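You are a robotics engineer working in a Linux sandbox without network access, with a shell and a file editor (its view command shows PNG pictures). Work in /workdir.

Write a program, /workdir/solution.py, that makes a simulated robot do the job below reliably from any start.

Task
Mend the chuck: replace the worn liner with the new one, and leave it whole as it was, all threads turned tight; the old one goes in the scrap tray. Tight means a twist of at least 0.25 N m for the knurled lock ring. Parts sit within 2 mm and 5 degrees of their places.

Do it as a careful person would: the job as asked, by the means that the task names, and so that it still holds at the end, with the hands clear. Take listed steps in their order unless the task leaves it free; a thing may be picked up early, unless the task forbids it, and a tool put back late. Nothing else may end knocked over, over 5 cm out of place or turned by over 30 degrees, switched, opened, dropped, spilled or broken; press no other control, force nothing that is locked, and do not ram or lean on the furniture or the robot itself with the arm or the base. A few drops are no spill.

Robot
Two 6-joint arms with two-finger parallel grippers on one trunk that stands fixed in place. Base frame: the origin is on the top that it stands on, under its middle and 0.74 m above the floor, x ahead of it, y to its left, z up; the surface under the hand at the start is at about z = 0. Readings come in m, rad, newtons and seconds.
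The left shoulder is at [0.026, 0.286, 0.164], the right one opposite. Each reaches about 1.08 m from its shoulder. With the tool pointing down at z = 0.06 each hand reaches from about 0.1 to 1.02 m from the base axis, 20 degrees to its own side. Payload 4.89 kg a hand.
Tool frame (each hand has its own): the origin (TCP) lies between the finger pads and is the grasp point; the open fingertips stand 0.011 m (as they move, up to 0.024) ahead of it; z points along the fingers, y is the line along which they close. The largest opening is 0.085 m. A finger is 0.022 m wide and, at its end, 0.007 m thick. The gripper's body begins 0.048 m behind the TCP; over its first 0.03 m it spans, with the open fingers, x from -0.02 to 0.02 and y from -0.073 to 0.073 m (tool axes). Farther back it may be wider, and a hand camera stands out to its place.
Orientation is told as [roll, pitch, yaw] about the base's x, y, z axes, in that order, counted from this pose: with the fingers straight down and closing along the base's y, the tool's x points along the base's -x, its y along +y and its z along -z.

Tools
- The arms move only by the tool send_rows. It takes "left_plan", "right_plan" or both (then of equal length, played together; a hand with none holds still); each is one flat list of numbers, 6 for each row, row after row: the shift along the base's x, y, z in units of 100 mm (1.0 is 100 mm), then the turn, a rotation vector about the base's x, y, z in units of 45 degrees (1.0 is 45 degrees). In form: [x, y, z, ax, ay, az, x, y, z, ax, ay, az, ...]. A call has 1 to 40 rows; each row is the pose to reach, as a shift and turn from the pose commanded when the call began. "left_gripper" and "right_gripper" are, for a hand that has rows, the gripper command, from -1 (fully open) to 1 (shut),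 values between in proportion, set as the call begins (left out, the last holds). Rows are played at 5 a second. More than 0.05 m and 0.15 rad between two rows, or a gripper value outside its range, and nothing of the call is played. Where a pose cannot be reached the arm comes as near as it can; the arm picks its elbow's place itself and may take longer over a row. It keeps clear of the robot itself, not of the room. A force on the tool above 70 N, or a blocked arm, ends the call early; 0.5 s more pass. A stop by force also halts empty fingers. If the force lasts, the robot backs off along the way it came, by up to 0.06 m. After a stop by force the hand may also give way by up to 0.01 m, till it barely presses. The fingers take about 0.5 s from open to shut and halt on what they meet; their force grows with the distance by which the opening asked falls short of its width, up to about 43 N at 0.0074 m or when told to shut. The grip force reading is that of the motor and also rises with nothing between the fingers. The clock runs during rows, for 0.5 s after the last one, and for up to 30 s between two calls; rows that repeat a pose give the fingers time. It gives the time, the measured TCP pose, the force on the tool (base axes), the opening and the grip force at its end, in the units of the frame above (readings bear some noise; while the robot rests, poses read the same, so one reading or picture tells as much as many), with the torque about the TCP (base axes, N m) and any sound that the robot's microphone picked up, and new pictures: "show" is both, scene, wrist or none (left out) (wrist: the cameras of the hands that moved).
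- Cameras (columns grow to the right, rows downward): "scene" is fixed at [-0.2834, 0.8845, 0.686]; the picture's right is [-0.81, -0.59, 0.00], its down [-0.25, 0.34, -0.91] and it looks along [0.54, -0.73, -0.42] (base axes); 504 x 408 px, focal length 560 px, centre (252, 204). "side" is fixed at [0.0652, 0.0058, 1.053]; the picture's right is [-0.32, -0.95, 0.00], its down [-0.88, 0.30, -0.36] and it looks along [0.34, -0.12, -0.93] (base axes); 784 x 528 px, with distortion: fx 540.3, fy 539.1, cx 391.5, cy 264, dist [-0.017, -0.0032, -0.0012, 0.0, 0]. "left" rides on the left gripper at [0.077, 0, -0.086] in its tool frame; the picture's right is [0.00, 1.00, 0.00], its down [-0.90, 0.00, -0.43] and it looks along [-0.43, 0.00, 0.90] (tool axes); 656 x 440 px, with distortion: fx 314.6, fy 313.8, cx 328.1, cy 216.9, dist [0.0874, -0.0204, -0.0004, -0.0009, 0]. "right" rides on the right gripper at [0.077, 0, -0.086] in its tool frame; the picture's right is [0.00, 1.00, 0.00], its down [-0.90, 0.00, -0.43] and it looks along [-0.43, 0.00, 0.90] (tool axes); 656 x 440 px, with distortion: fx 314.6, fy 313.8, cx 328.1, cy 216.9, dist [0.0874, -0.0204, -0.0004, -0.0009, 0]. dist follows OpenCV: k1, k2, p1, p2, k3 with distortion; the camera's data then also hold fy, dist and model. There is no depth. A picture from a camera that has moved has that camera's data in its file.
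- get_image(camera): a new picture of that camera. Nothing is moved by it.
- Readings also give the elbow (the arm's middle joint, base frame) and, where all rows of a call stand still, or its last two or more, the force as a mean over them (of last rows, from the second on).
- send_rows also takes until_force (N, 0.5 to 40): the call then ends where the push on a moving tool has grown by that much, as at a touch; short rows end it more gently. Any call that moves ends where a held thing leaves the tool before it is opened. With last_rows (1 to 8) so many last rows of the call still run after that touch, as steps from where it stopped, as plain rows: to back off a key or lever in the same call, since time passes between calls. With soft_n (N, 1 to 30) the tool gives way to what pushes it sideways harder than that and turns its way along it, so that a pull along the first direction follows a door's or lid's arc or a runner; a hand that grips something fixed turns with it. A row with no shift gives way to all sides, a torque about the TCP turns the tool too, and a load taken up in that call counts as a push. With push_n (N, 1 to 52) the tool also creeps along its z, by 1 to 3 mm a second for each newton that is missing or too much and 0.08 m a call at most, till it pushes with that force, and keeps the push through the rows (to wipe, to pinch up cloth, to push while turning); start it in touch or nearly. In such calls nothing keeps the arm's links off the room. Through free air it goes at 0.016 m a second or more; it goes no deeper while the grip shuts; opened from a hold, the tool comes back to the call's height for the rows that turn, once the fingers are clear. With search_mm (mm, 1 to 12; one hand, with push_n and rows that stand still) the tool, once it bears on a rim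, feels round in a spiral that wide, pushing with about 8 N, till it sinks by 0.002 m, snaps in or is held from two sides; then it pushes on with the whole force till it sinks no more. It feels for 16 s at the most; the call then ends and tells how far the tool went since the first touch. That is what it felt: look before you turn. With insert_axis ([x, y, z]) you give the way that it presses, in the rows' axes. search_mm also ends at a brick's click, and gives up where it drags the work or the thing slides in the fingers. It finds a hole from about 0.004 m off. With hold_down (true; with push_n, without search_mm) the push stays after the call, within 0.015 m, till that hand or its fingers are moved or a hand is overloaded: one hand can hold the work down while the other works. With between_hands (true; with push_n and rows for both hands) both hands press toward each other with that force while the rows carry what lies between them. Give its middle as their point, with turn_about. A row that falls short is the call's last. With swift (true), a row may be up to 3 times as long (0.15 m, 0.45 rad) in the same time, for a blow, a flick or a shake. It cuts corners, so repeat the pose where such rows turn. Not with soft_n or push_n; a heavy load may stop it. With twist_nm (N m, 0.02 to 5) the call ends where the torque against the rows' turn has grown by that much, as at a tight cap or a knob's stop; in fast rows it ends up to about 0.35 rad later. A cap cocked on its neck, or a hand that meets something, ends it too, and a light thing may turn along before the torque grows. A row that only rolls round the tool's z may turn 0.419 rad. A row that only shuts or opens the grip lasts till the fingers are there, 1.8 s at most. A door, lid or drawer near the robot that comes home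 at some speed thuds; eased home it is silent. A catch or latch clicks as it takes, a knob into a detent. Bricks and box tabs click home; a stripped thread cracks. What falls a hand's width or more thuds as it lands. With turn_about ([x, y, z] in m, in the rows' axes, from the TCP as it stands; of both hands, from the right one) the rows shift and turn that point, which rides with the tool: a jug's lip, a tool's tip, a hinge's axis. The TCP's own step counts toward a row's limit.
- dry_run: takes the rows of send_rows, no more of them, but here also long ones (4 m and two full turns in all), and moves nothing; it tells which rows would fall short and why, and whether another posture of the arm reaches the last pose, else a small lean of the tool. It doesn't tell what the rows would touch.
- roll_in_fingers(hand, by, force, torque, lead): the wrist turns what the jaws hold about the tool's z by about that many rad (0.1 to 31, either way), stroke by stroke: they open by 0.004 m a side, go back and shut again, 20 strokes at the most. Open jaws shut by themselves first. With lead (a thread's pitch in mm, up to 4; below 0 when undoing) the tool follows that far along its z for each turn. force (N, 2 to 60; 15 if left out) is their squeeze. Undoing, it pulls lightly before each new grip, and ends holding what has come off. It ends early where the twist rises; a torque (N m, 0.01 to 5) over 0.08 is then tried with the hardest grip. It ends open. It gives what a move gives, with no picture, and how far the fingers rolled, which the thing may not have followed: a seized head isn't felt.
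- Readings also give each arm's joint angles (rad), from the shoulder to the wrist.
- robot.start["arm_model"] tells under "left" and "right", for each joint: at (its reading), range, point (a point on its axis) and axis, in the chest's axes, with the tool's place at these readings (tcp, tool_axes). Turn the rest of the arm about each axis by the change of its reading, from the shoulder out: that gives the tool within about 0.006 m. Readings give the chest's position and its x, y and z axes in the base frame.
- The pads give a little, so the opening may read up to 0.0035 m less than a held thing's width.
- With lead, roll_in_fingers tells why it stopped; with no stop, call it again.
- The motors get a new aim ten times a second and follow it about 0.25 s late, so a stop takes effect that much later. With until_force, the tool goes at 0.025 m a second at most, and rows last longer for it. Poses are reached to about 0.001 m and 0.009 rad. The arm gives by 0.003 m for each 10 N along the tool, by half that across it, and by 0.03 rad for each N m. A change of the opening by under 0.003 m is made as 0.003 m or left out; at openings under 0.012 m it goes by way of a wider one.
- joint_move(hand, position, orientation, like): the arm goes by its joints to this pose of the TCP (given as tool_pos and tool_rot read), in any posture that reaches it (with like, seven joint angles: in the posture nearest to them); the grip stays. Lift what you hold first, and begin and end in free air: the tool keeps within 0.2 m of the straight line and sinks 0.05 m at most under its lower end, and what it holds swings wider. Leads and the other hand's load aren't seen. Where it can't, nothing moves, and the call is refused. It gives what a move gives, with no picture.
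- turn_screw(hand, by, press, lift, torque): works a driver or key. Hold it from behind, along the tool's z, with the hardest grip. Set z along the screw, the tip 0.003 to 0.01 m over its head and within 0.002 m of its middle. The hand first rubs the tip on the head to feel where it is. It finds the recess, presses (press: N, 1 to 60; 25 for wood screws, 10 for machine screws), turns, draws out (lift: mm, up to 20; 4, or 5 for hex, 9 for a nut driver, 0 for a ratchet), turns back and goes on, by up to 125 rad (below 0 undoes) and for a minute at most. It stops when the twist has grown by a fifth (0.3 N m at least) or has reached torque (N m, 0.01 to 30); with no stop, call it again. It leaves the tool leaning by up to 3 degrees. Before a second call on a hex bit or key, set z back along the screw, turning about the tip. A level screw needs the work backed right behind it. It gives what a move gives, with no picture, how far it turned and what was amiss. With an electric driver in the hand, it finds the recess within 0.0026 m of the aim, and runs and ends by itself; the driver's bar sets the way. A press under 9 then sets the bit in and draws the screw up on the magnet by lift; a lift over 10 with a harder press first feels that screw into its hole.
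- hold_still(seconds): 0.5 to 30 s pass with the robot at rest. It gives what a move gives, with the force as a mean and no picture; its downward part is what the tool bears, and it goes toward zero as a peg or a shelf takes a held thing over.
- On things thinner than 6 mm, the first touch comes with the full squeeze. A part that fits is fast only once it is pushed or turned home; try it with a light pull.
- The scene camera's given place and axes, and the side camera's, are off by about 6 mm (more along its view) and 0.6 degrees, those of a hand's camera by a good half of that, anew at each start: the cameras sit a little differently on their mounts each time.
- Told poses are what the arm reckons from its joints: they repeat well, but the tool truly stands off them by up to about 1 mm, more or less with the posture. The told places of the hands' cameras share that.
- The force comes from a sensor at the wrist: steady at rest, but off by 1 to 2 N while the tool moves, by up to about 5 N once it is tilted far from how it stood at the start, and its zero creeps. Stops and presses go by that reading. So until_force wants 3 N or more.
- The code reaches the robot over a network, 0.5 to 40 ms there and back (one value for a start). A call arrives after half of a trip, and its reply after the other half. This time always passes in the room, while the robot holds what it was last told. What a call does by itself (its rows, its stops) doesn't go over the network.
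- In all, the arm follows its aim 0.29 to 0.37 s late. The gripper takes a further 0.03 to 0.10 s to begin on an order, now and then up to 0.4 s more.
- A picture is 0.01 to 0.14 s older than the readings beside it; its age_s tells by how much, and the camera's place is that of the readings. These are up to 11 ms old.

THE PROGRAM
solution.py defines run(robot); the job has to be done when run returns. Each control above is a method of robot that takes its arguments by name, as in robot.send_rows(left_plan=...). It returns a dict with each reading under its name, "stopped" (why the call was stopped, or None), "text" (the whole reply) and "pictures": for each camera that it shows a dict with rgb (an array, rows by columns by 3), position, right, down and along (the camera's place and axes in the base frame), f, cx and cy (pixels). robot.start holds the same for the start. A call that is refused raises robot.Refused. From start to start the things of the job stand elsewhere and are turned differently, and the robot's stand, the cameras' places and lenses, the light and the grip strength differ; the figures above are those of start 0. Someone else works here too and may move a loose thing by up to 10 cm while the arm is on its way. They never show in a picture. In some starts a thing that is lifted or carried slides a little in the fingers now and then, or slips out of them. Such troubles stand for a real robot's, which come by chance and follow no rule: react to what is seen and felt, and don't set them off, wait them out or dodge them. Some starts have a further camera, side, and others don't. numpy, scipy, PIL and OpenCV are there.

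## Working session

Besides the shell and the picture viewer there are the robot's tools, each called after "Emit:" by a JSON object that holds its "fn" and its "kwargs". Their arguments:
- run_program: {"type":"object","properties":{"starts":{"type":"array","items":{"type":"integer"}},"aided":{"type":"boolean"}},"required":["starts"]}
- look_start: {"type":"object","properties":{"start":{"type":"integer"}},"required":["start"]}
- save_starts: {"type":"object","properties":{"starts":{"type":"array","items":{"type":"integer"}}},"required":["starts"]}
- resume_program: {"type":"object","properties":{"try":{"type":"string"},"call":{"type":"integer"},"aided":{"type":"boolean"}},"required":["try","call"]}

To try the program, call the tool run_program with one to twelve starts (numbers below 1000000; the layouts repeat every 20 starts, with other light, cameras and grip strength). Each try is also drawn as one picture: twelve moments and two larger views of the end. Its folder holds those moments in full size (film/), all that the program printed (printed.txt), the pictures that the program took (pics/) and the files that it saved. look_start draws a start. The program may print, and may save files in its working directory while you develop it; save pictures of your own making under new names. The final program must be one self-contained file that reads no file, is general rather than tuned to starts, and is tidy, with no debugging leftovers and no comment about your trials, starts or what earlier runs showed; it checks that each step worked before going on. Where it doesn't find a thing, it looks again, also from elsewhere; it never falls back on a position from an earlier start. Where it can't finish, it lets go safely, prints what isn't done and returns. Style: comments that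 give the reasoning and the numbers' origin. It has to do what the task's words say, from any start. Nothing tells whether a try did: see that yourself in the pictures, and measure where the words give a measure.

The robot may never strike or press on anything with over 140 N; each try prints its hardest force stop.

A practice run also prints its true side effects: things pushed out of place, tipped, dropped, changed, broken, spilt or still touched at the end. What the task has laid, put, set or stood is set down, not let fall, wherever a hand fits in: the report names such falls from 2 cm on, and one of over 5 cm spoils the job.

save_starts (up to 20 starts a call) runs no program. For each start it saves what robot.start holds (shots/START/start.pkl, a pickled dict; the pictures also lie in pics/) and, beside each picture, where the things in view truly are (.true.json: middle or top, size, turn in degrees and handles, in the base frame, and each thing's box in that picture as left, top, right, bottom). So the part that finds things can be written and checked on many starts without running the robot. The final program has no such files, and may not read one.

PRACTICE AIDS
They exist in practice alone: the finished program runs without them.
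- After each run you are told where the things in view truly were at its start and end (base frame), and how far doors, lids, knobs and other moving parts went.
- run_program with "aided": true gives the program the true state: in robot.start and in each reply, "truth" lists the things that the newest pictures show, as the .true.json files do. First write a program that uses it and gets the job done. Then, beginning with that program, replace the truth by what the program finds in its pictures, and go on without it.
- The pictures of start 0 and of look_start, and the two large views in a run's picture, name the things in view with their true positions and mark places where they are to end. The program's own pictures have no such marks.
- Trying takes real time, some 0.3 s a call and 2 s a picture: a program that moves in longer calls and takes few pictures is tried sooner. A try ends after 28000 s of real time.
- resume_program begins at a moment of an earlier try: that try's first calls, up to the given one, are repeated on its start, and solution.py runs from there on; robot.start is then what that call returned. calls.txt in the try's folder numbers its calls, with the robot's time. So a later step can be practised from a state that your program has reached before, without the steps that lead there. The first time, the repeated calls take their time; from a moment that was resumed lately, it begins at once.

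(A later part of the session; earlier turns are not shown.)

View /workdir/runs/077_start72/film.png

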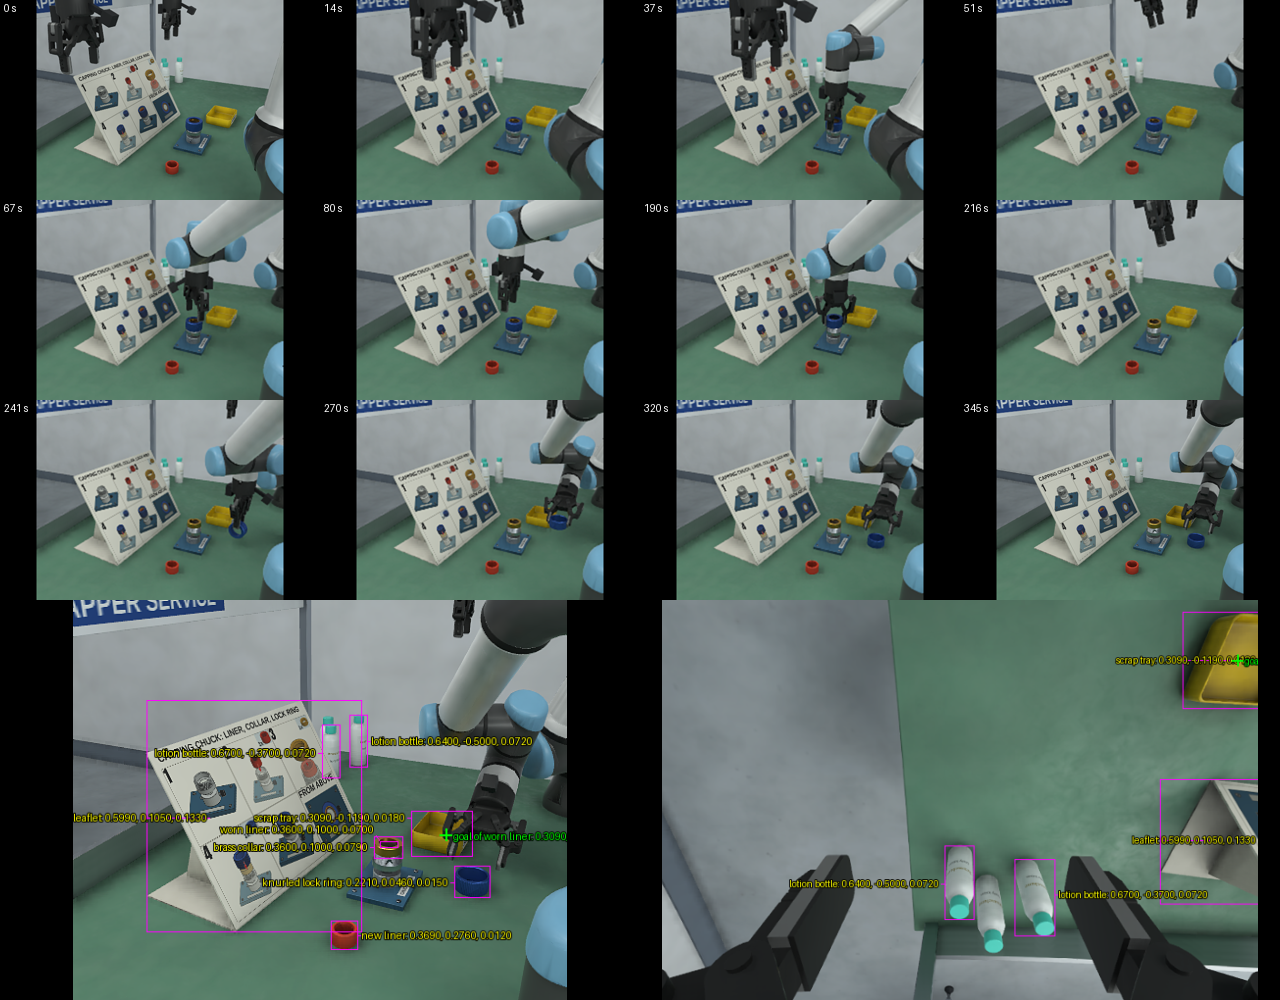

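```bash
cd /workdir; sed -n 255,620p solution.py
```

```text
    return x * spread


def covered(shot, part, pose):
    """The share of the part's expected picture that has its colour."""
    model = np.zeros(shot.rgb.shape[:2], np.uint8)
    cv2.fillConvexPoly(model, np.round(hull(shot.pixels(circles(part.outside, pose)))).astype(np.int32), 1)
    face = 0 if pose.axis @ (shot.position - pose.centre) > 0 else -1
    cv2.fillConvexPoly(model, np.round(shot.pixels(circles(part.bore, pose)[face])).astype(np.int32), 0)
    return shot.masks[part.colour][model > 0].sum() / max(model.sum(), 1)


def fit(shots, part, guesses, shift, tip, rim=None):
    """The pose that best explains the shots, starting from each guess in turn.

    shift (three values) and tip (two) say how far off a guess may be, along and about its own axes.
    Where the part vanishes behind the given rim, its colour ends at an edge that is not its own.
    """
    reach = 1.2 * np.hypot(part.radius, part.half) + max(shift)
    edges = []
    for shot in shots:
        found = shot.edges(part.colour, guesses[0].centre, reach)
        own = slice(None) if rim is None else abs(beyond([shot.pixels(rim)], found)) > 3
        edges.append((found[0][own], found[1][own]))
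    if min(len(points) for points, _ in edges) < 20:
        return Pose(guesses[0].centre, guesses[0].axes)
    poses = []
    for guess in guesses:
        def moved(x):
            return Pose(guess.centre + guess.axes @ x[:3], turn(guess.axes[:, :2] @ x[3:]) @ guess.axes)

        def residuals(x):
            return np.concatenate([misfit(s, part, moved(x), e) for s, e in zip(shots, edges)])

        x = solve(residuals, list(shift) + list(tip))
        pose = moved(x)
        # The match is about the share of edge points within 1.5 pixels of the model. Fingers and shadows
        # may hide two fifths of the colour; beyond that the model lies on something else.
        on_line = np.mean(1 / (1 + (residuals(x) / 1.5) ** 2))
        pose.match = on_line * min(1.0, min(covered(shot, part, pose) for shot in shots) / 0.6)
        poses.append(pose)
    # The first guess is the likeliest, so another has to be clearly better.
    best = max(poses, key=lambda pose: pose.match)
    return best if best.match > poses[0].match + 0.03 else poses[0]


def calibrate(shots, guess):
    """From several shots of the mounted ring: the camera's mounting error, the ring's middle, and how well they fit.

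    The mount's spread, 3 mm and 0.3 degrees, is the data sheet's.
    """
    edges = [shot.edges(RING.colour, guess, 0.05) for shot in shots]

    def residuals(x):
        for shot in shots:
            shot.remount(x[:6])
        ring = Pose(guess + [x[6], x[7], 0], np.eye(3))
        return np.concatenate([misfit(s, RING, ring, e) for s, e in zip(shots, edges)])

    x = solve(residuals, [0.003] * 3 + [0.005] * 3 + [0.01] * 2, (16, 8, 4, 2, 1))
    return x[:6], guess + [x[6], x[7], 0], np.mean(abs(residuals(x)) < 1.5)


def spot(shot, part, height, without=()):
    """Places at the given height where a patch has the part's colour and about its size."""
    places = []
    for outline in shot.blobs(part.colour, without):
        middle, size, _ = cv2.minAreaRect(shot.at_height(outline, height)[:, :2].astype(np.float32))
        # Wide bounds, as the part may lie on its side, be partly hidden, or stand higher than is assumed.
        if min(size) > 0.8 * part.half + 0.4 * part.radius and max(size) < 3.6 * part.radius:
            places.append(np.array([*middle, height]))
    return places


def meeting_point(lines):
    """The point nearest to several lines, each a point and a unit direction."""
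    across = [np.eye(3) - np.outer(way, way) for _, way in lines]
    return np.linalg.lstsq(sum(across), sum(a @ point for a, (point, _) in zip(across, lines)), rcond=None)[0]


def tray_corners(tray):
    """The outline of the tray's top and foot; its corners are rounded and its walls draw in downward."""
    quarter = np.array([[-0.012, 0.0], [-0.0035, -0.0035], [0.0, -0.012]]) + TRAY[:2] / 2
    outline = np.vstack([quarter * [x, y] for x in (1, -1) for y in (1, -1)])
    levels = [np.column_stack([outline * scale, np.full(len(outline), z)]) for scale, z in ((1, TRAY[2]), (0.93, 0))]
    return tray.centre + np.vstack(levels) @ tray.axes.T


def fit_tray(shot, last, without):
    """The scrap tray's pose by its silhouette. Its match is the share of that outline that was seen."""
    guesses = [] if last is None else [last]
    for outline in shot.blobs("yellow", without):
        middle, size, degrees = cv2.minAreaRect(shot.at_height(outline, TRAY[2])[:, :2].astype(np.float32))
        if 0.7 * TRAY[1] < max(size) < 1.6 * TRAY[0]:
            guesses += [Pose(np.array([*middle, 0]), turn(UP * np.radians(degrees + d))) for d in (0, 90)]
    poses = []
    for guess in guesses:
        edges = shot.edges("yellow", guess.centre, 0.11)

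        def moved(x):
            return Pose(guess.centre + [x[0], x[1], 0], turn(UP * x[2]) @ guess.axes)

        def residuals(x):
            return beyond([hull(shot.pixels(tray_corners(moved(x))))], edges)

        x = solve(residuals, (0.02, 0.02, 0.2), (16, 8, 4, 2))
        pose = moved(x)
        length = cv2.arcLength(hull(shot.pixels(tray_corners(pose))).astype(np.float32), True)
        pose.match = 2 * np.sum(abs(residuals(x)) < 3) / length   # edge points lie two pixels apart
        poses.append(pose)
    return max(poses, key=lambda pose: pose.match, default=None)


def fit_leaflet(shots):
    """Points on the leaflet's stand, found by its foot: the longest white edge on the mat that faces the robot."""
    feet, facing = [], []
    for shot in shots:
        points, normals = shot.edges("white")
        foot, before = shot.at_height(points, 0), shot.at_height(points + 8 * normals, 0)
        keep = shot.shows("mat", before) & (abs(foot[:, 0] - 0.42) < 0.3) & (abs(foot[:, 1]) < 0.5)
        feet.append(foot[keep])
        facing.append(unit(before - foot)[keep])
    feet, facing = np.vstack(feet), np.vstack(facing)
    votes, line = 40, None   # fewer points than that in a row may be the edge of a label or a bottle
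    for heading in np.arange(-0.8, 0.8, 0.01):
        axes = turn(UP * heading)
        near = feet[facing @ axes[:, 0] < -0.9] @ axes
        for distance in np.arange(0.0, 0.9, 0.004):
            on = near[abs(near[:, 0] - distance) < 0.005]
            if len(on) > votes:
                votes, line = len(on), (axes, on)
    if line is None:
        return np.zeros((0, 3))
    axes, on = line
    # If less than its width was seen, the rest may lie on either side.
    right, left = np.percentile(on[:, 1], [1, 99])
    right, left = min(right, left - LEAFLET[1]) - 0.01, max(left, right + LEAFLET[1]) + 0.01
    back, along = (a.ravel() for a in np.meshgrid(np.arange(0, 0.2, 0.01), np.arange(right, left + 0.005, 0.01)))
    height = np.minimum(back / LEAFLET[0], 1) * LEAFLET[2]
    return np.column_stack([on[:, 0].mean() - 0.003 + back, along, height]) @ axes.T


# ---------------------------------------------------------------- room to move

CELL = 0.005           # a map of the bench, as far as the hands work on it
BENCH = np.stack(np.meshgrid(np.arange(-0.1, 0.75, CELL), np.arange(-0.55, 0.55, CELL), [0.0]), -1)[:, :, 0]
BENCH_DEPTH = 0.44     # the chuck is bolted down 0.46 m in front of the rail at the bench's far edge
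CLUTTER_TOP = 0.15     # a little over a bottle's height
SHOULDER = (0.026, 0.286)   # the left one, from the data sheet


def disc(centre, radius, top):
    """Columns that stand for an upright cylinder."""
    return np.array([[centre[0], centre[1], top]] + [
        [centre[0] + r * x, centre[1] + r * y, top] for r in (radius / 2, radius) for x, y, _ in CIRCLE[::2]])


class Room:
    """What stands where. Obstacles are upright columns, each given by its top point."""

    def __init__(self):
        self.bare = np.zeros(BENCH.shape[:2], bool)
        self.leaflet = self.clutter = np.zeros((0, 3))
        self.chuck = None
        self.tray = None
        self.parts = {}

    def map_bench(self, shots):
        """Note where the mat lies bare, and where white things that are no part of the job stand on it."""
        self.bare = np.any([shot.shows("mat", BENCH) for shot in shots], 0)
        white = np.sum([shot.shows("white", BENCH) for shot in shots], 0) > 1
        cells = BENCH[::2, ::2][binary_opening(white & ~self.bare, np.ones((3, 3)))[::2, ::2]]
        # White near a known thing is its print or its glare, and white close to the robot is its own arm.
        unexplained = KDTree(self.columns()[:, :2]).query(cells[:, :2])[0] > 0.05
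        self.clutter = cells[unexplained & (cells[:, 0] > 0.25)] + UP * CLUTTER_TOP

    def on_chuck(self, point):
        return self.chuck is not None and np.linalg.norm((point - self.chuck)[:2]) < 0.03

    def seat(self, part):
        return self.chuck + UP * part.seat

    def in_tray(self, point):
        return self.tray is not None and np.all(abs((point - self.tray.centre) @ self.tray.axes)[:2] < TRAY[:2] / 2)

    def over_bench(self, balls):
        """Whether balls (x, y, z, radius) keep in front of the bench's far edge, with its rail and its sign."""
        return (balls[:, 0] + balls[:, 3]).max() < self.chuck[0] + BENCH_DEPTH

    def rim(self, part):
        """The mouth of the chuck's bore, into which a liner sinks out of sight."""
        return self.chuck + CIRCLE * BODY_BORE + UP * BODY_TOP if part.soft else None

    def lookalikes(self, part=None):
        """The leaflet has pictures of all parts, and the tray has the collar's colour."""
        return [self.leaflet] + ([tray_corners(self.tray)] if part is COLLAR and self.tray else [])

    def columns(self, handled=None, at_chuck=False):
        """All obstacles but the part being handled, and but the chuck if the work is done on it."""
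        found = [self.leaflet, self.clutter]
        if self.chuck is not None and not at_chuck:
            # Its plate is whatever hides the mat round it. The wider disc covers the knob, wherever that points.
            plate = BENCH[~self.bare & (np.linalg.norm(BENCH - self.chuck, axis=-1) < 0.078)]
            found += [plate + UP * 0.012, disc(self.chuck, 0.047, 0.045), disc(self.chuck, 0.027, BODY_TOP)]
        if self.tray is not None:
            corners = np.array([[1, 1, 0], [-1, 1, 0], [-1, -1, 0], [1, -1, 0], [1, 1, 0]]) * (TRAY / 2 - 0.002)
            walls = np.vstack([np.linspace(a, b, 24) for a, b in zip(corners, corners[1:])])
            found.append(self.tray.centre + walls @ self.tray.axes.T + UP * TRAY[2])
        for part, pose in self.parts.items():
            if part is not handled and not (at_chuck and self.on_chuck(pose.centre)):
                found.append(disc(pose.centre, part.radius, pose.centre[2] + standing(part, pose.tilt)))
        return np.vstack(found)

    def free_spots(self, handled):
        """Places on the bench to lay a part aside: with room all round, and then near the chuck."""
        free = self.bare.copy()
        cells = np.round((self.columns(handled)[:, 1::-1] - BENCH[0, 0, 1::-1]) / CELL).astype(int)
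        free[tuple(cells[np.all((cells >= 0) & (cells < free.shape), 1)].T)] = False
        room = distance_transform_edt(np.pad(free, 1))[1:-1, 1:-1] * CELL
        # The open jaws need 0.05 m all round, and from 0.09 m on the whole hand may turn and lean freely.
        worth = 10 * np.minimum(room, 0.09) - np.linalg.norm(BENCH - self.chuck, axis=-1)
        # Within 0.25 m of its shoulder an arm cannot hold the hand upright, and beside the trunk it is cramped.
        from_shoulder = np.hypot(BENCH[..., 0] - SHOULDER[0], abs(BENCH[..., 1]) - SHOULDER[1])
        worth -= 3 * np.maximum(0.22 - BENCH[..., 0], 0) + 3 * np.maximum(0.31 - from_shoulder, 0)
        worth[(room < 0.05) | (from_shoulder < 0.26)] = -np.inf
        spots = []
        while len(spots) < 6 and worth.max() > -np.inf:
            spots.append(BENCH.reshape(-1, 3)[worth.argmax()])
            worth[np.linalg.norm(BENCH - spots[-1], axis=-1) < 0.07] = -np.inf
        return spots


def standing(part, tilt):
    """How high the part's middle is over its lowest point."""
    return part.half * abs(np.cos(tilt)) + part.radius * abs(np.sin(tilt))


def lift_needed(balls, columns, margin):
    """How far balls (x, y, z, radius) must be raised to clear the columns; not above zero if they do."""
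    reach = balls[:, 3:] + margin
    within = reach ** 2 - ((balls[:, None, :2] - columns[:, :2]) ** 2).sum(-1)
    lift = np.where(within > 0, columns[:, 2] + np.sqrt(abs(within)) - balls[:, 2:3], -1)
    off_mat = np.where(balls[:, 3] > 0.02, reach[:, 0] - balls[:, 2], -1)   # only fingers may go near it
    return max(lift.max(initial=-1), off_mat.max())


# ---------------------------------------------------------------- the hands
# A tool pose is [x, y, z, roll, pitch, yaw], its yaw not wrapped, so that it tells how the wrist is wound.

SIDES = {"left": 1, "right": -1}
FULL_OPENING = 0.085


def hand_axes(pose):
    """Ahead, sideways (the closing line) and back along the fingers; the unit matrix for an upright hand."""
    return Rotation.from_euler("xyz", pose[3:]).as_matrix()


def aimed(point, distance, pitch=0.0, yaw=0.0):
    """The tool pose whose fingers point at a point from that distance."""
    pose = np.array([*point, 0.0, pitch, yaw])
    pose[:3] += distance * hand_axes(pose)[:, 2]
    return pose


def backed(pose, distance):
    return aimed(pose[:3], distance, *pose[4:])


def raised(pose, height):
    return pose + [0, 0, height, 0, 0, 0]


def fingertips(opening):
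    """How far the fingertips stand ahead of the TCP: in closing they swing from 0.011 m to 0.024 m (data sheet)."""
    return np.interp(opening, (0.030, 0.049, 0.058, FULL_OPENING), (0.024, 0.0215, 0.020, 0.011))


class Hands:
    """The robot's calls, for the one hand that is at work."""

    def __init__(self, robot):
        self.robot, self.reply, self.side = robot, robot.start, "left"
        self.mounts = {side: np.zeros(6) for side in SIDES}

    def read(self, name):
        return np.array(self.reply[f"{self.side}_{name}"], float)

    @property
    def pose(self):
        pose = np.concatenate([self.read("tool_pos"), self.read("tool_rot")])
        wound = self.unwound + self.read("joint angles")[6] * SIDES[self.side]
        pose[5] += 2 * np.pi * round((wound - pose[5]) / (2 * np.pi))
        return pose

    @property
    def unwound(self):
        """The upright hand's yaw with its last joint at zero, the middle of its range."""
        return -self.read("joint angles")[0] * SIDES[self.side]

    @property
    def opening(self):
        return float(self.read("gripper_width"))

    @property
    def holding(self):
        """Empty jaws get to the opening asked and exert no force, since they are never told to shut."""
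        return self.read("grasp_force") > 2 and self.opening > 0.01

    def shot(self):
        return Shot(self.robot.get_image(camera=self.side)["pictures"][self.side], self.mounts[self.side])

    def plan(self, poses):
        """Rows, as send_rows takes them, that lead from the present pose through the given ones."""
        start = self.pose
        rows = [[*(pose - start)[:3] / 0.1,
                 *Rotation.from_matrix(hand_axes(pose) @ hand_axes(start).T).as_rotvec() / (np.pi / 4)]
                for pose in poses]
        return {f"{self.side}_plan": np.ravel(rows).tolist()}

    def steps(self, path, shift, angle):
        """The path cut into steps of at most that shift and that angle."""
        poses = [self.pose]
        for goal in path:
            change = goal - poses[-1]
            count = int(np.ceil(max(np.linalg.norm(change[:3]) / shift, np.linalg.norm(change[3:]) / angle, 1)))
            poses += list(np.linspace(poses[-1], goal, count + 1)[1:])
        return poses[1:]

    def reaches(self, poses):
        return "fall short" not in self.robot.dry_run(**self.plan(poses[-40:]))["text"]

    def move(self, *path, step=0.04, **limits):
        """Go through the poses in straight lines. True if the hand got to the last one.

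        The data sheet allows 0.05 m and 0.15 rad a row and 40 rows a call. The last row is repeated, as the arm lags.
        """
        poses = self.steps(path, step, 0.13) + [path[-1]]
        for first in range(0, len(poses), 40):
            self.reply = self.robot.send_rows(**self.plan(poses[first:first + 40]), **limits)
            if self.reply["stopped"]:
                return False
            if np.linalg.norm((self.pose - poses[first:first + 40][-1])[:3]) > 0.004:
                return False
        return np.linalg.norm((self.pose - path[-1])[3:]) < 0.05

    def settle(self, pose):
        """One move lands within a millimetre; repeating it gets closer."""
        for _ in range(3):
            if not self.move(pose, step=0.02) or np.linalg.norm((self.pose - pose)[:3]) < 0.0004:
                break

    def grip(self, opening):
        self.reply = self.robot.send_rows(**self.plan([self.pose] * 3),
                                          **{f"{self.side}_gripper": 1 - 2 * opening / FULL_OPENING})

    def screw(self, angles, press, **limits):
        """Turn through these angles along the ring's thread, aiming lower by press. Gives why it stopped."""
        lead = PITCH / 1000 / (2 * np.pi)
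        rows = [[0, 0, (angle * lead - press) / 0.1, 0, 0, angle / (np.pi / 4)] for angle in angles]
        self.reply = self.robot.send_rows(**{f"{self.side}_plan": np.ravel(rows).tolist()}, **limits)
        return self.reply["stopped"] or ""

    def balls(self, pose, opening, load=()):
        """The hand, its wrist and its load at a pose, as balls (x, y, z, radius).
```

```bash
cd /workdir; sed -n 620,1085p solution.py
```

```text
        They enclose the fingers, the gripper's body and the camera as the data sheet gives them.
        """
        pad, tip = opening / 2, fingertips(opening)
        finger = [(x, pad + 0.0035, 0.004 - tip, 0.004) for x in (-0.008, 0, 0.008)]
        finger += [(0, pad + 0.012, 0.036 - tip, 0.013), (0, pad + 0.016, 0.04, 0.016), (0, 0.052, 0.066, 0.021)]
        body = [(0, 0, 0.09, 0.042), (0, 0, 0.14, 0.045), (0, 0, 0.19, 0.045), (0, 0, 0.242, 0.06),
                (-0.083, 0, 0.102, 0.03)]
        balls = np.array(finger + [(x, -y, z, r) for x, y, z, r in finger] + body + list(load))
        axes = hand_axes(pose)
        balls[:, :3] = pose[:3] + balls[:, :3] @ axes.T
        # By the arm's model the wrist's middle is 0.242 m behind the TCP and 0.134 m beside the plane in which
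        # the arm bends; a link of 0.1 m, square to the tool, leads from it to the end of the forearm.
        wrist = pose[:3] + 0.242 * axes[:, 2]
        out = (wrist - self.robot.start["arm_model"][self.side]["point"][0])[:2]
        heading = np.arctan2(out[1], out[0]) + SIDES[self.side] * np.arcsin(min(1, 0.134 / np.linalg.norm(out)))
        normal = turn(UP * heading)[:, 1]
        joint = wrist + 0.1 * unit(np.cross(axes[:, 2], normal))
        return np.vstack([balls, [*joint, 0.06], [*(joint + 0.127 * SIDES[self.side] * normal), 0.06]])


# ---------------------------------------------------------------- the job

YAWS = np.arange(-7, 8) * 0.4            # nearly the whole range of the last joint
LEANS = (0.0, 0.3, -0.3, 0.45, -0.45)    # the hand's pitch when it takes a part
LEAN_MIN, LEAN_MAX = -0.45, 1.1          # beyond these the camera, or the gripper's body, nears the bench
LOOK_DISTANCE = 0.11   # from here a pixel is about 0.7 mm, and a part that is 0.1 m off is still in view
APPROACH = 0.045       # the fingertips, 0.024 m ahead at the most, are then clear of any part
HOVER = 0.03           # a liner is 0.013 m deep in the bore, and the ring reaches 0.02 m down over the collar
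TOUCH = 4              # the data sheet wants 3 N or more for a touch

# Overviews as (the left hand's place, its pitch). The camera looks 25 degrees past the fingers and sees
# about a metre across from this height, so that these cover the bench as far as it is in reach.
SURVEY = (((0.30, 0.25, 0.40), 0.3), ((0.40, 0.0, 0.40), 0.3), ((0.22, 0.1, 0.38), 0.44))
FARTHER = (((0.30, -0.05, 0.40), 0.0), ((0.50, -0.05, 0.40), 0.3), ((0.50, 0.25, 0.40), 0.3),
           ((0.42, 0.45, 0.40), 0.44))

# How a part may lie: upright, upside down, leaning on something, or on its side.
ORIENTATIONS = [turn(UP * way) @ turn([0, tilt, 0])
                for tilt, ways in ((0, 1), (np.pi, 1), (0.6, 4), (np.pi / 2, 8))
                for way in np.arange(ways) * 2 * np.pi / ways]
# Grasps for tight places as (shallower, off centre); the pads are 0.022 m wide and still hold then.
MAKESHIFTS = ((0, 0), (0.003, 0), (0.006, 0), (0.003, 0.006), (0.003, -0.006))
# Where to aim in turn if a part does not go on: the tool may stand 1 mm off its told pose.
NUDGES = np.array([[0, 0, 0], [0, 0, 0], [1, 0, 0], [-1, 0, 0], [0, 1, 0], [0, -1, 0]]) * 0.001
ATTEMPTS = 14          # turning a part over and placing it takes four rounds; this leaves room for more mishaps

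TWIST = 0.45           # N m: the 0.25 asked for, with room for the sensor's error and the thread's friction
LAST_TWIST = 0.75      # N m: three times what is asked, and harmless to a metal thread of this size
THREAD = 26            # the thread's three turns, and one to spare
SWING = 2.7            # how far the last joint is wound to either side; its range ends at 3.05
BACK_OFF = 3.0         # half a turn frees a ring that has bound
PRESS = 0.005          # the arm gives by 0.003 m for each 10 N, so that aiming this much lower pushes with 17 N
FIRM = 0.049           # 0.0074 m or more under the ring's width gives the hardest grip

ASIDE, IN_TRAY, ON_CHUCK = "aside", "in the scrap tray", "on the chuck"


def wide_for(part):
    """The opening that leaves 8 mm on either side, well over what a part's pose may be off."""
    return 2 * part.radius + 0.016


def lowest_tcp(floor, opening, pitch):
    """The TCP's height at which a corner of the fingertips, 0.022 m wide, touches the floor."""
    return floor + fingertips(opening) * np.cos(pitch) + 0.011 * abs(np.sin(pitch))


def lean_of(axis, pose):
    """The angle about the closing line from the hand's back direction to a part's axis."""
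    ahead, _, back = axis @ hand_axes(pose)
    return np.arctan2(ahead, back)


def righting(part, lean):
    """The hand's pitch that stands a part, held at that lean, most nearly upright, and the tilt that remains."""
    if part is WORN or abs(lean) < 0.03:   # scrap may lie any way up
        return 0.0, 0.0
    pitches = np.arange(LEAN_MIN, LEAN_MAX + 0.005, 0.01)
    tilts = np.arccos(np.cos(pitches + lean))
    return pitches[tilts.argmin()], tilts.min()


class Job:
    """Wherever there is a choice of poses, each has a cost: least for an upright hand that is not turned."""

    def __init__(self, robot):
        self.robot, self.hands, self.room = robot, Hands(robot), Room()
        self.chucks = {}     # the chuck's place as each arm reckons it
        self.held = None     # the part in the fingers,
        self.hold = None     # its middle in the hand's axes,
        self.lean = 0.0      # and its lean against the hand
        self.fallen = set()  # parts that slipped out and have not been set down since
        self.whim = 0.0      # how far chance may overrule the costs, so as not to repeat what has failed
        self.dice = np.random.default_rng(0)

    # ---- getting about

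    def load(self, pose):
        """The held part as balls in the hand's axes, as deep as it hangs at that tool pose."""
        return [(*(self.hold + 0.02 * way), standing(self.held, self.lean + pose[4]))
                for way in (CIRCLE[::12] if self.held else ())]

    def route(self, goal):
        """Up, across and down, with a pause at the top so that the lagging arm does not cut that corner.

        It goes 0.015 m over all that is known, and no higher, as a part that slips out rolls the farther the
        deeper it falls. And it keeps 0.05 m over the mat, which clears any loose thing that has been moved.
        """
        start, end = self.hands.pose, goal.copy()
        start[2] = end[2] = max(start[2], end[2])
        columns = self.room.columns(self.held)
        count = 2 + int(np.linalg.norm((end - start)[:2]) / 0.01 + abs(end - start)[3:].max() / 0.3)
        balls = [self.hands.balls(pose, self.hands.opening, self.load(pose)) for pose in np.linspace(start, end, count)]
        lift = max(0, *(max(lift_needed(b, columns, 0.015), 0.05 - (b[:, 2] - b[:, 3]).min()) for b in balls))
        return [raised(start, lift), raised(start, lift), raised(end, lift), goal]

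    def travel(self, goal):
        return self.hands.move(*self.route(goal))

    def go_over_chuck(self):
        return self.travel(aimed(self.room.chuck, 0.19))

    def go_home(self):
        if self.room.chuck is not None and self.hands.pose[2] < 0.3:
            self.go_over_chuck()
        self.travel(aimed((0.38, 0.5 * SIDES[self.hands.side], 0.38), 0))

    def change_hands(self):
        self.go_home()
        self.hands.side = "left" if self.hands.side == "right" else "right"
        self.room.chuck = self.chucks.get(self.hands.side, self.room.chuck)

    def choose(self, options, opening, part=None, at_chuck=False, way_in=lambda pose: pose):
        """The cheapest of the (cost, pose) options that is clear of all things, or None.

        The arm has to be able to get there by way_in, and to rise from there again.
        """
        columns, clear = self.room.columns(part, at_chuck), []
        for cost, pose in options:
            balls = np.vstack([self.hands.balls(p, opening) for p in (pose, way_in(pose))])
            if lift_needed(balls, columns, 0.002) <= 0:
                cramped = lift_needed(balls, columns, 0.012) > 0
                clear.append((cost + 0.5 * cramped + self.whim * self.dice.random(), pose))
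        for _, pose in sorted(clear, key=lambda option: option[0]):
            path = self.hands.steps(self.route(way_in(pose)) + [pose, raised(pose, 0.08)], 0.08, 0.3)
            if all(self.room.over_bench(self.hands.balls(p, opening)) for p in path) and self.hands.reaches(path):
                return pose
        return None

    def go_above(self, point):
        """Bring a hand, for choice the one on that side, to where it sees the point well."""
        if point[1] * SIDES[self.hands.side] < -0.1 and not (self.room.on_chuck(point) or self.whim):
            self.change_hands()
        options = [(0.2 * abs(yaw) + 3 * abs(lean), aimed(point, LOOK_DISTANCE, lean, yaw))
                   for yaw in YAWS[1::2] for lean in LEANS[:3]]
        for _ in SIDES:
            # Long ways lead over the chuck, in the middle of the bench, and so stay clear of the trunk.
            if np.linalg.norm((self.hands.pose[:3] - point)[:2]) > 0.12:
                self.go_over_chuck()
            pose = self.choose(options, self.hands.opening)
            if pose is not None and self.travel(pose):
                return True
            self.change_hands()
        return False

    def overviews(self, views):
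        """Pictures from high above the bench, by the hand at work."""
        for (x, y, z), lean in views:
            if self.room.chuck is not None and self.hands.pose[2] < 0.3:
                self.go_over_chuck()
            self.travel(aimed((x, y * SIDES[self.hands.side], z), 0, lean))
            yield self.hands.shot()

    def search(self):
        """Ever more overviews, in the end also from the other hand."""
        for _ in SIDES:
            yield from self.overviews(SURVEY + FARTHER)
            self.change_hands()

    # ---- finding things

    def survey(self):
        """Find the leaflet, the chuck and the free bench, and calibrate both cameras at the lock ring."""
        hands, room = self.hands, self.room
        for hands.side in SIDES:
            hands.move(raised(hands.pose, max(0, 0.38 - hands.pose[2])))
            self.go_home()
        shots = []
        for first in (True, False):
            own = list(self.overviews(SURVEY))
            if first and not self.sight_chuck(own):
                own += self.overviews(FARTHER)
                if not self.sight_chuck(own):
                    raise Unfinished("I cannot find the chuck")
            self.calibrate()
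            for shot in own:
                shot.remount(hands.mounts[hands.side])
            shots += own
            if first:
                self.change_hands()
        room.leaflet = fit_leaflet(shots)
        for shot in shots:
            self.notice_tray(shot)
        liner = self.sight(shots, NEW, NEW.half)
        if liner:
            room.parts[NEW] = liner
        room.map_bench(shots)
        for part in (COLLAR, WORN):
            room.parts[part] = Pose(room.seat(part), np.eye(3))

    def sight(self, shots, part, height):
        """The best match for the part standing upright at that height, or None."""
        poses = [fit([shot], part, [Pose(place, np.eye(3))], (0.01, 0.01, 0.002), (0.01, 0.01))
                 for shot in shots for place in spot(shot, part, height, self.room.lookalikes(part))]
        return max((pose for pose in poses if pose.match > 0.5), key=lambda pose: pose.match, default=None)

    def sight_chuck(self, shots):
        self.room.leaflet = fit_leaflet(shots)
        ring = self.sight(shots, RING, RING_TIGHT)
        if ring:
            self.room.chuck, self.room.parts[RING] = ring.centre * [1, 1, 0], ring
        return ring is not None

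    def calibrate(self):
        """Look at the ring from several sides, and then, knowing where it is, from between the fingers.

        The mounting error turns with the hand and the ring does not, which tells the two apart.
        """
        hands, room = self.hands, self.room
        for _ in range(3):
            shots = []
            for views in (((0.22, 0.0), (0.12, 1.2), (0.12, -2.4)), ((0.085, 0.0),)):
                for height, yaw in views:
                    self.travel(aimed(room.chuck, height, 0, yaw * SIDES[hands.side]))
                    shots.append(hands.shot())
                mount, ring, share = calibrate(shots, room.chuck + UP * RING_TIGHT)
                if share < 0.5:
                    break
                room.chuck, room.parts[RING] = ring * [1, 1, 0], Pose(ring, np.eye(3))
            else:
                hands.mounts[hands.side], self.chucks[hands.side] = mount, room.chuck
                return
        raise Unfinished("the pictures of the lock ring do not agree with each other")

    def notice_tray(self, shot):
        tray = fit_tray(shot, self.room.tray, self.room.lookalikes())
        seen = tray is not None and tray.match > 0.6   # more than two of its sides
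        if seen:
            self.room.tray = tray
        return seen

    def notice(self, shot, but=None):
        """Keep up with the loose things in view, which someone else may have moved."""
        self.notice_tray(shot)
        for part, pose in self.room.parts.items():
            if part is not but and not self.room.on_chuck(pose.centre):
                seen = self.sight([shot], part, pose.centre[2])
                if seen and np.linalg.norm(seen.centre - pose.centre) < 0.15:   # it is moved by 0.1 m at most
                    self.room.parts[part] = seen

    def locate_tray(self):
        def there():
            return self.go_above(self.room.tray.centre + UP * 0.05) and self.notice_tray(self.hands.shot())

        if not (self.room.tray and there()) and not any(self.notice_tray(s) and there() for s in self.search()):
            raise Unfinished("I cannot find the scrap tray")

    def inspect(self, part, guess, axis=UP):
        """The part's pose, from two pictures taken above the guess, or None if it is not there."""
        hands, room, doubts = self.hands, self.room, 0
        for side in (1, -1, 1, -1):
            if doubts == 2 or not self.go_above(guess):
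                break
            shots = [hands.shot()]
            self.notice(shots[0], part)
            sideways = np.concatenate([0.07 * hand_axes(hands.pose)[:, 1], np.zeros(3)])
            other = self.choose([(-side * way, hands.pose + way * sideways) for way in (1, -1)], hands.opening)
            self.travel(raised(hands.pose, 0.07) if other is None else other)
            shots.append(hands.shot())
            lines = []
            for shot in shots:
                places = spot(shot, part, guess[2], room.lookalikes(part))
                if places:
                    nearest = min(places, key=lambda place: np.linalg.norm(place - guess))
                    lines.append((shot.position, unit(nearest - shot.position)))
            centre = meeting_point(lines) if len(lines) == 2 else nearest if lines else guess.copy()
            centre[2] = np.clip(centre[2], part.half, 0.11)
            if np.linalg.norm(centre - guess) > 0.03:   # too far to the side for a good fit: go there and look again
                guess = centre
                continue
            guesses = [Pose(guess, np.eye(3))] + [Pose(centre, axes) for axes in ORIENTATIONS]
            pose = fit(shots, part, guesses, [0.008] * 3, (0.3, 0.3), room.rim(part))
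            if pose.match > 0.4:
                # A liner is alike at both ends. So is any part that is seen from above lying on its side,
                # so that it is taken to face the way it was last known to.
                if pose.axis[2] < 0 if part.soft else abs(pose.axis[2]) < 0.3 and pose.axis @ axis < -0.5:
                    pose.axes = pose.axes * [1, -1, -1]
                room.parts[part] = pose
                return pose
            doubts += 1 if lines else 2 - doubts
        return None

    def locate(self, part):
        """The part's pose: where it was last seen or, failing that, wherever a search turns it up."""
        last = self.room.parts.pop(part, None)
        pose = self.inspect(part, last.centre, last.axis) if last else None
        tried, shots = [], self.search()
        while pose is None:
            shot = next(shots, None)
            if shot is None:
                raise Unfinished(f"I cannot find the {part.name}")
            for place in spot(shot, part, part.half, self.room.lookalikes(part)):
                if pose is None and all(np.linalg.norm(place - other) > 0.02 for other in tried):
                    tried.append(place)
                    pose = self.inspect(part, place)
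        return pose

    def still_there(self, part, pose):
        """Whether the part is within half of the jaws' clearance of that pose; one on its side may rock by more."""
        seen = fit([self.hands.shot()], part, [pose], [0.003] * 3, (0.02, 0.02), self.room.rim(part))
        return seen.match > 0.35 and np.linalg.norm(seen.centre - pose.centre) < 0.004 * (1 + np.sin(pose.tilt))

    # ---- taking a part

    def grasps(self, part, pose):
        """Ways to take the part across its diameter, with their costs."""
        way = np.arctan2(pose.axis[1], pose.axis[0])
        yaws = [*YAWS, *(yaw for yaw in way + np.pi * np.arange(-2, 3) if abs(yaw) < 4 and pose.tilt > 0.15)]
        # A part that has to be turned over is taken deeper in the jaws, where it does not swing out.
        depth = min(part.depth, 0.012) if pose.tilt > 0.5 else part.depth
        floor = pose.centre[2] - standing(part, pose.tilt)
        if self.room.on_chuck(pose.centre) and part is not RING:
            floor = max(floor, BODY_TOP)
        for yaw, pitch, (shallower, aside) in product(yaws, LEANS, MAKESHIFTS):
            grasp = aimed(pose.centre, depth, pitch, yaw)
            grasp[:3] += aside * hand_axes(grasp)[:, 0]
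            grasp[2] = max(grasp[2], lowest_tcp(floor + 0.002, 2 * part.radius, pitch)) + shallower
            lean, skew = lean_of(pose.axis, grasp), abs(pose.axis @ hand_axes(grasp)[:, 1])
            askew = righting(part, lean)[1]
            if skew < 0.15:   # the jaws bring a part square to them from that little
                yield (0.2 * abs(yaw) + abs(pitch) + 3 * askew + 2 * min(abs(lean), 0.5)
                       + 200 * shallower + 400 * abs(aside)), grasp

    def pick(self, part, pose):
        """Take the part, with a look before and after going down, since it may be moved meanwhile."""
        hands = self.hands
        hands.grip(wide_for(part))
        grasp = self.choose(self.grasps(part, pose), wide_for(part), part, self.room.on_chuck(pose.centre),
                            lambda p: backed(p, APPROACH))
        if grasp is None:
            if not (abs(pose.axis[2]) < 0.3 and self.shift(part, pose)):
                self.change_hands()
            return
        if not (self.travel(backed(grasp, APPROACH)) and self.still_there(part, pose)):
            return
        if hands.move(grasp, until_force=TOUCH + 1) and self.still_there(part, pose):
            hands.grip(part.squeeze)
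            if self.lift(part, pose):
                return
        hands.grip(wide_for(part))
        hands.move(backed(hands.pose, APPROACH))

    def pinches(self, part, pose):
        """Ways to take a part that lies on its side by its two faces, with the fingertips 0.016 m over its edge."""
        yaws = np.arctan2(pose.axis[1], pose.axis[0]) + np.pi * np.arange(-1.5, 2)
        for yaw, pitch, aside in product(yaws[abs(yaws) < 3.2], LEANS, (0, 0.008, -0.008)):
            pinch = aimed(pose.centre, part.radius + 0.008, pitch, yaw)
            pinch[:3] += aside * hand_axes(pinch)[:, 0]
            yield 0.2 * abs(yaw) + abs(pitch) + 50 * abs(aside), pinch

    def shift(self, part, pose):
        """Carry a part that has rolled up against something into the open. False if there is no way to."""
        hands, opening = self.hands, 2 * part.half + 0.012
        hands.grip(opening)
        pinch = self.choose(self.pinches(part, pose), opening, part, way_in=lambda p: backed(p, APPROACH))
        if pinch is None:
            return False
        ways = [place + UP * part.radius - pose.centre for place in self.room.free_spots(part)]
        goal = self.choose([(np.linalg.norm(way), pinch + [*way, 0, 0, 0]) for way in ways], opening, part,
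                           way_in=lambda p: raised(p, HOVER))
        if goal is None:
            return False
        if (self.travel(backed(pinch, APPROACH)) and self.still_there(part, pose)
                and hands.move(pinch, until_force=TOUCH + 1)):
            hands.grip(2 * part.half - 0.004)
            self.held, self.hold, self.lean = part, (pose.centre - pinch[:3]) @ hand_axes(pinch), np.pi / 2
            hands.move(*self.route(raised(goal, HOVER)), step=0.025)
            if hands.holding:
                hands.move(raised(hands.pose, goal[2] - 0.005 - hands.pose[2]), until_force=TOUCH)
            self.held, self.room.parts[part] = None, Pose(pose.centre + (hands.pose - pinch)[:3] * [1, 1, 0], pose.axes)
            hands.grip(opening)
        hands.move(backed(hands.pose, APPROACH))
        return True

    def lift(self, part, pose):
        """Raise the part just gripped, without pulling hard. True if it came along."""
        hands = self.hands
        if not hands.holding:
            return False
        start = hands.pose
        self.held, self.lean = part, lean_of(pose.axis, start)
        self.hold = (pose.centre - start[:3]) @ hand_axes(start) * [1, 0, 1]
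        del self.room.parts[part]
        for _ in range(3):
            free = hands.move(raised(start, HOVER), until_force=10)   # many times any part's weight
            if not self.check_hold() or free:
                return self.held is not None
        self.held, self.room.parts[part] = None, pose
        return False

    def check_hold(self, play=(0.005, 0.001, 0.008)):
        """Measure how the part sits in the fingers. If it has left them, note where to look for it.

        The jaws centre it along their closing line; play says how far it may have gone along each hand axis.
        """
        hands, part = self.hands, self.held
        tcp, axes = hands.pose[:3], hand_axes(hands.pose)
        centre = tcp + axes @ self.hold
        if not hands.holding:
            centre[2] = part.seat if self.room.on_chuck(centre) else part.half
            self.held, self.room.parts[part] = None, Pose(centre, np.eye(3))
            self.fallen.add(part)
            hands.grip(wide_for(part))
            hands.move(raised(hands.pose, HOVER))
            return False
        squash = [1, min(1, hands.opening / 0.04) if part.soft else 1, 1]
        guesses = [Pose(centre - UP * slide, axes @ turn([0, self.lean + tip, 0]) * squash)
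                   for slide, tip in ((0, 0), (0.008, 0), (0.016, 0), (-0.008, 0), (0.001, 0.3), (0.001, -0.3))]
        shot = hands.shot()
        pose = fit([shot], part, guesses, play, (0.02, 0.15), self.room.rim(part))
        if pose.match > 0.35:
            self.hold, self.lean = (pose.centre - tcp) @ axes, lean_of(pose.axis, hands.pose)
        self.notice(shot)
        return True

    # ---- setting it down

    def resting(self, foot, pitch, yaw):
        """The tool pose at which the held part stands on that point, or a fingertip touches first."""
        part = self.held
        pose = aimed(foot + UP * standing(part, pitch + self.lean), 0, pitch, yaw)
        pose[:3] -= hand_axes(pose) @ self.hold
        floor = BODY_TOP if self.room.on_chuck(foot) and part is not RING else foot[2]
        pose[2] = max(pose[2], lowest_tcp(floor, self.hands.opening, pitch))
        return pose

    def lay(self, aim, slack):
        """Carry the held part to the point that aim() gives, and set it down within slack of upright."""
        hands, part, foot = self.hands, self.held, aim()
        at_chuck, lean = self.room.on_chuck(foot), self.lean
        best = righting(part, lean)[0]
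        pitches = [best + off for off in np.arange(-5, 6) * 0.3
                   if abs(off) <= slack and LEAN_MIN <= best + off < LEAN_MAX + 0.01]
        # A steeply pitched hand that is also turned far round brings the wrist up against the robot's own body.
        options = [(0.2 * abs(yaw) + 3 * abs(pitch - best), self.resting(foot, pitch, yaw))
                   for yaw in YAWS for pitch in pitches if pitch < 0.5 or abs(yaw) < 1.7]
        pose = self.choose(options, wide_for(part), part, at_chuck, lambda p: raised(p, HOVER))
        if pose is None:
            return False

        def as_planned():
            """Whether the part is still held as it was, and its goal is still where it was."""
            return self.check_hold() and abs(self.lean - lean) < 0.12 and np.linalg.norm(aim() - foot) < 0.006

        arrived = hands.move(*self.route(raised(pose, HOVER))[:-1], step=0.025)
```

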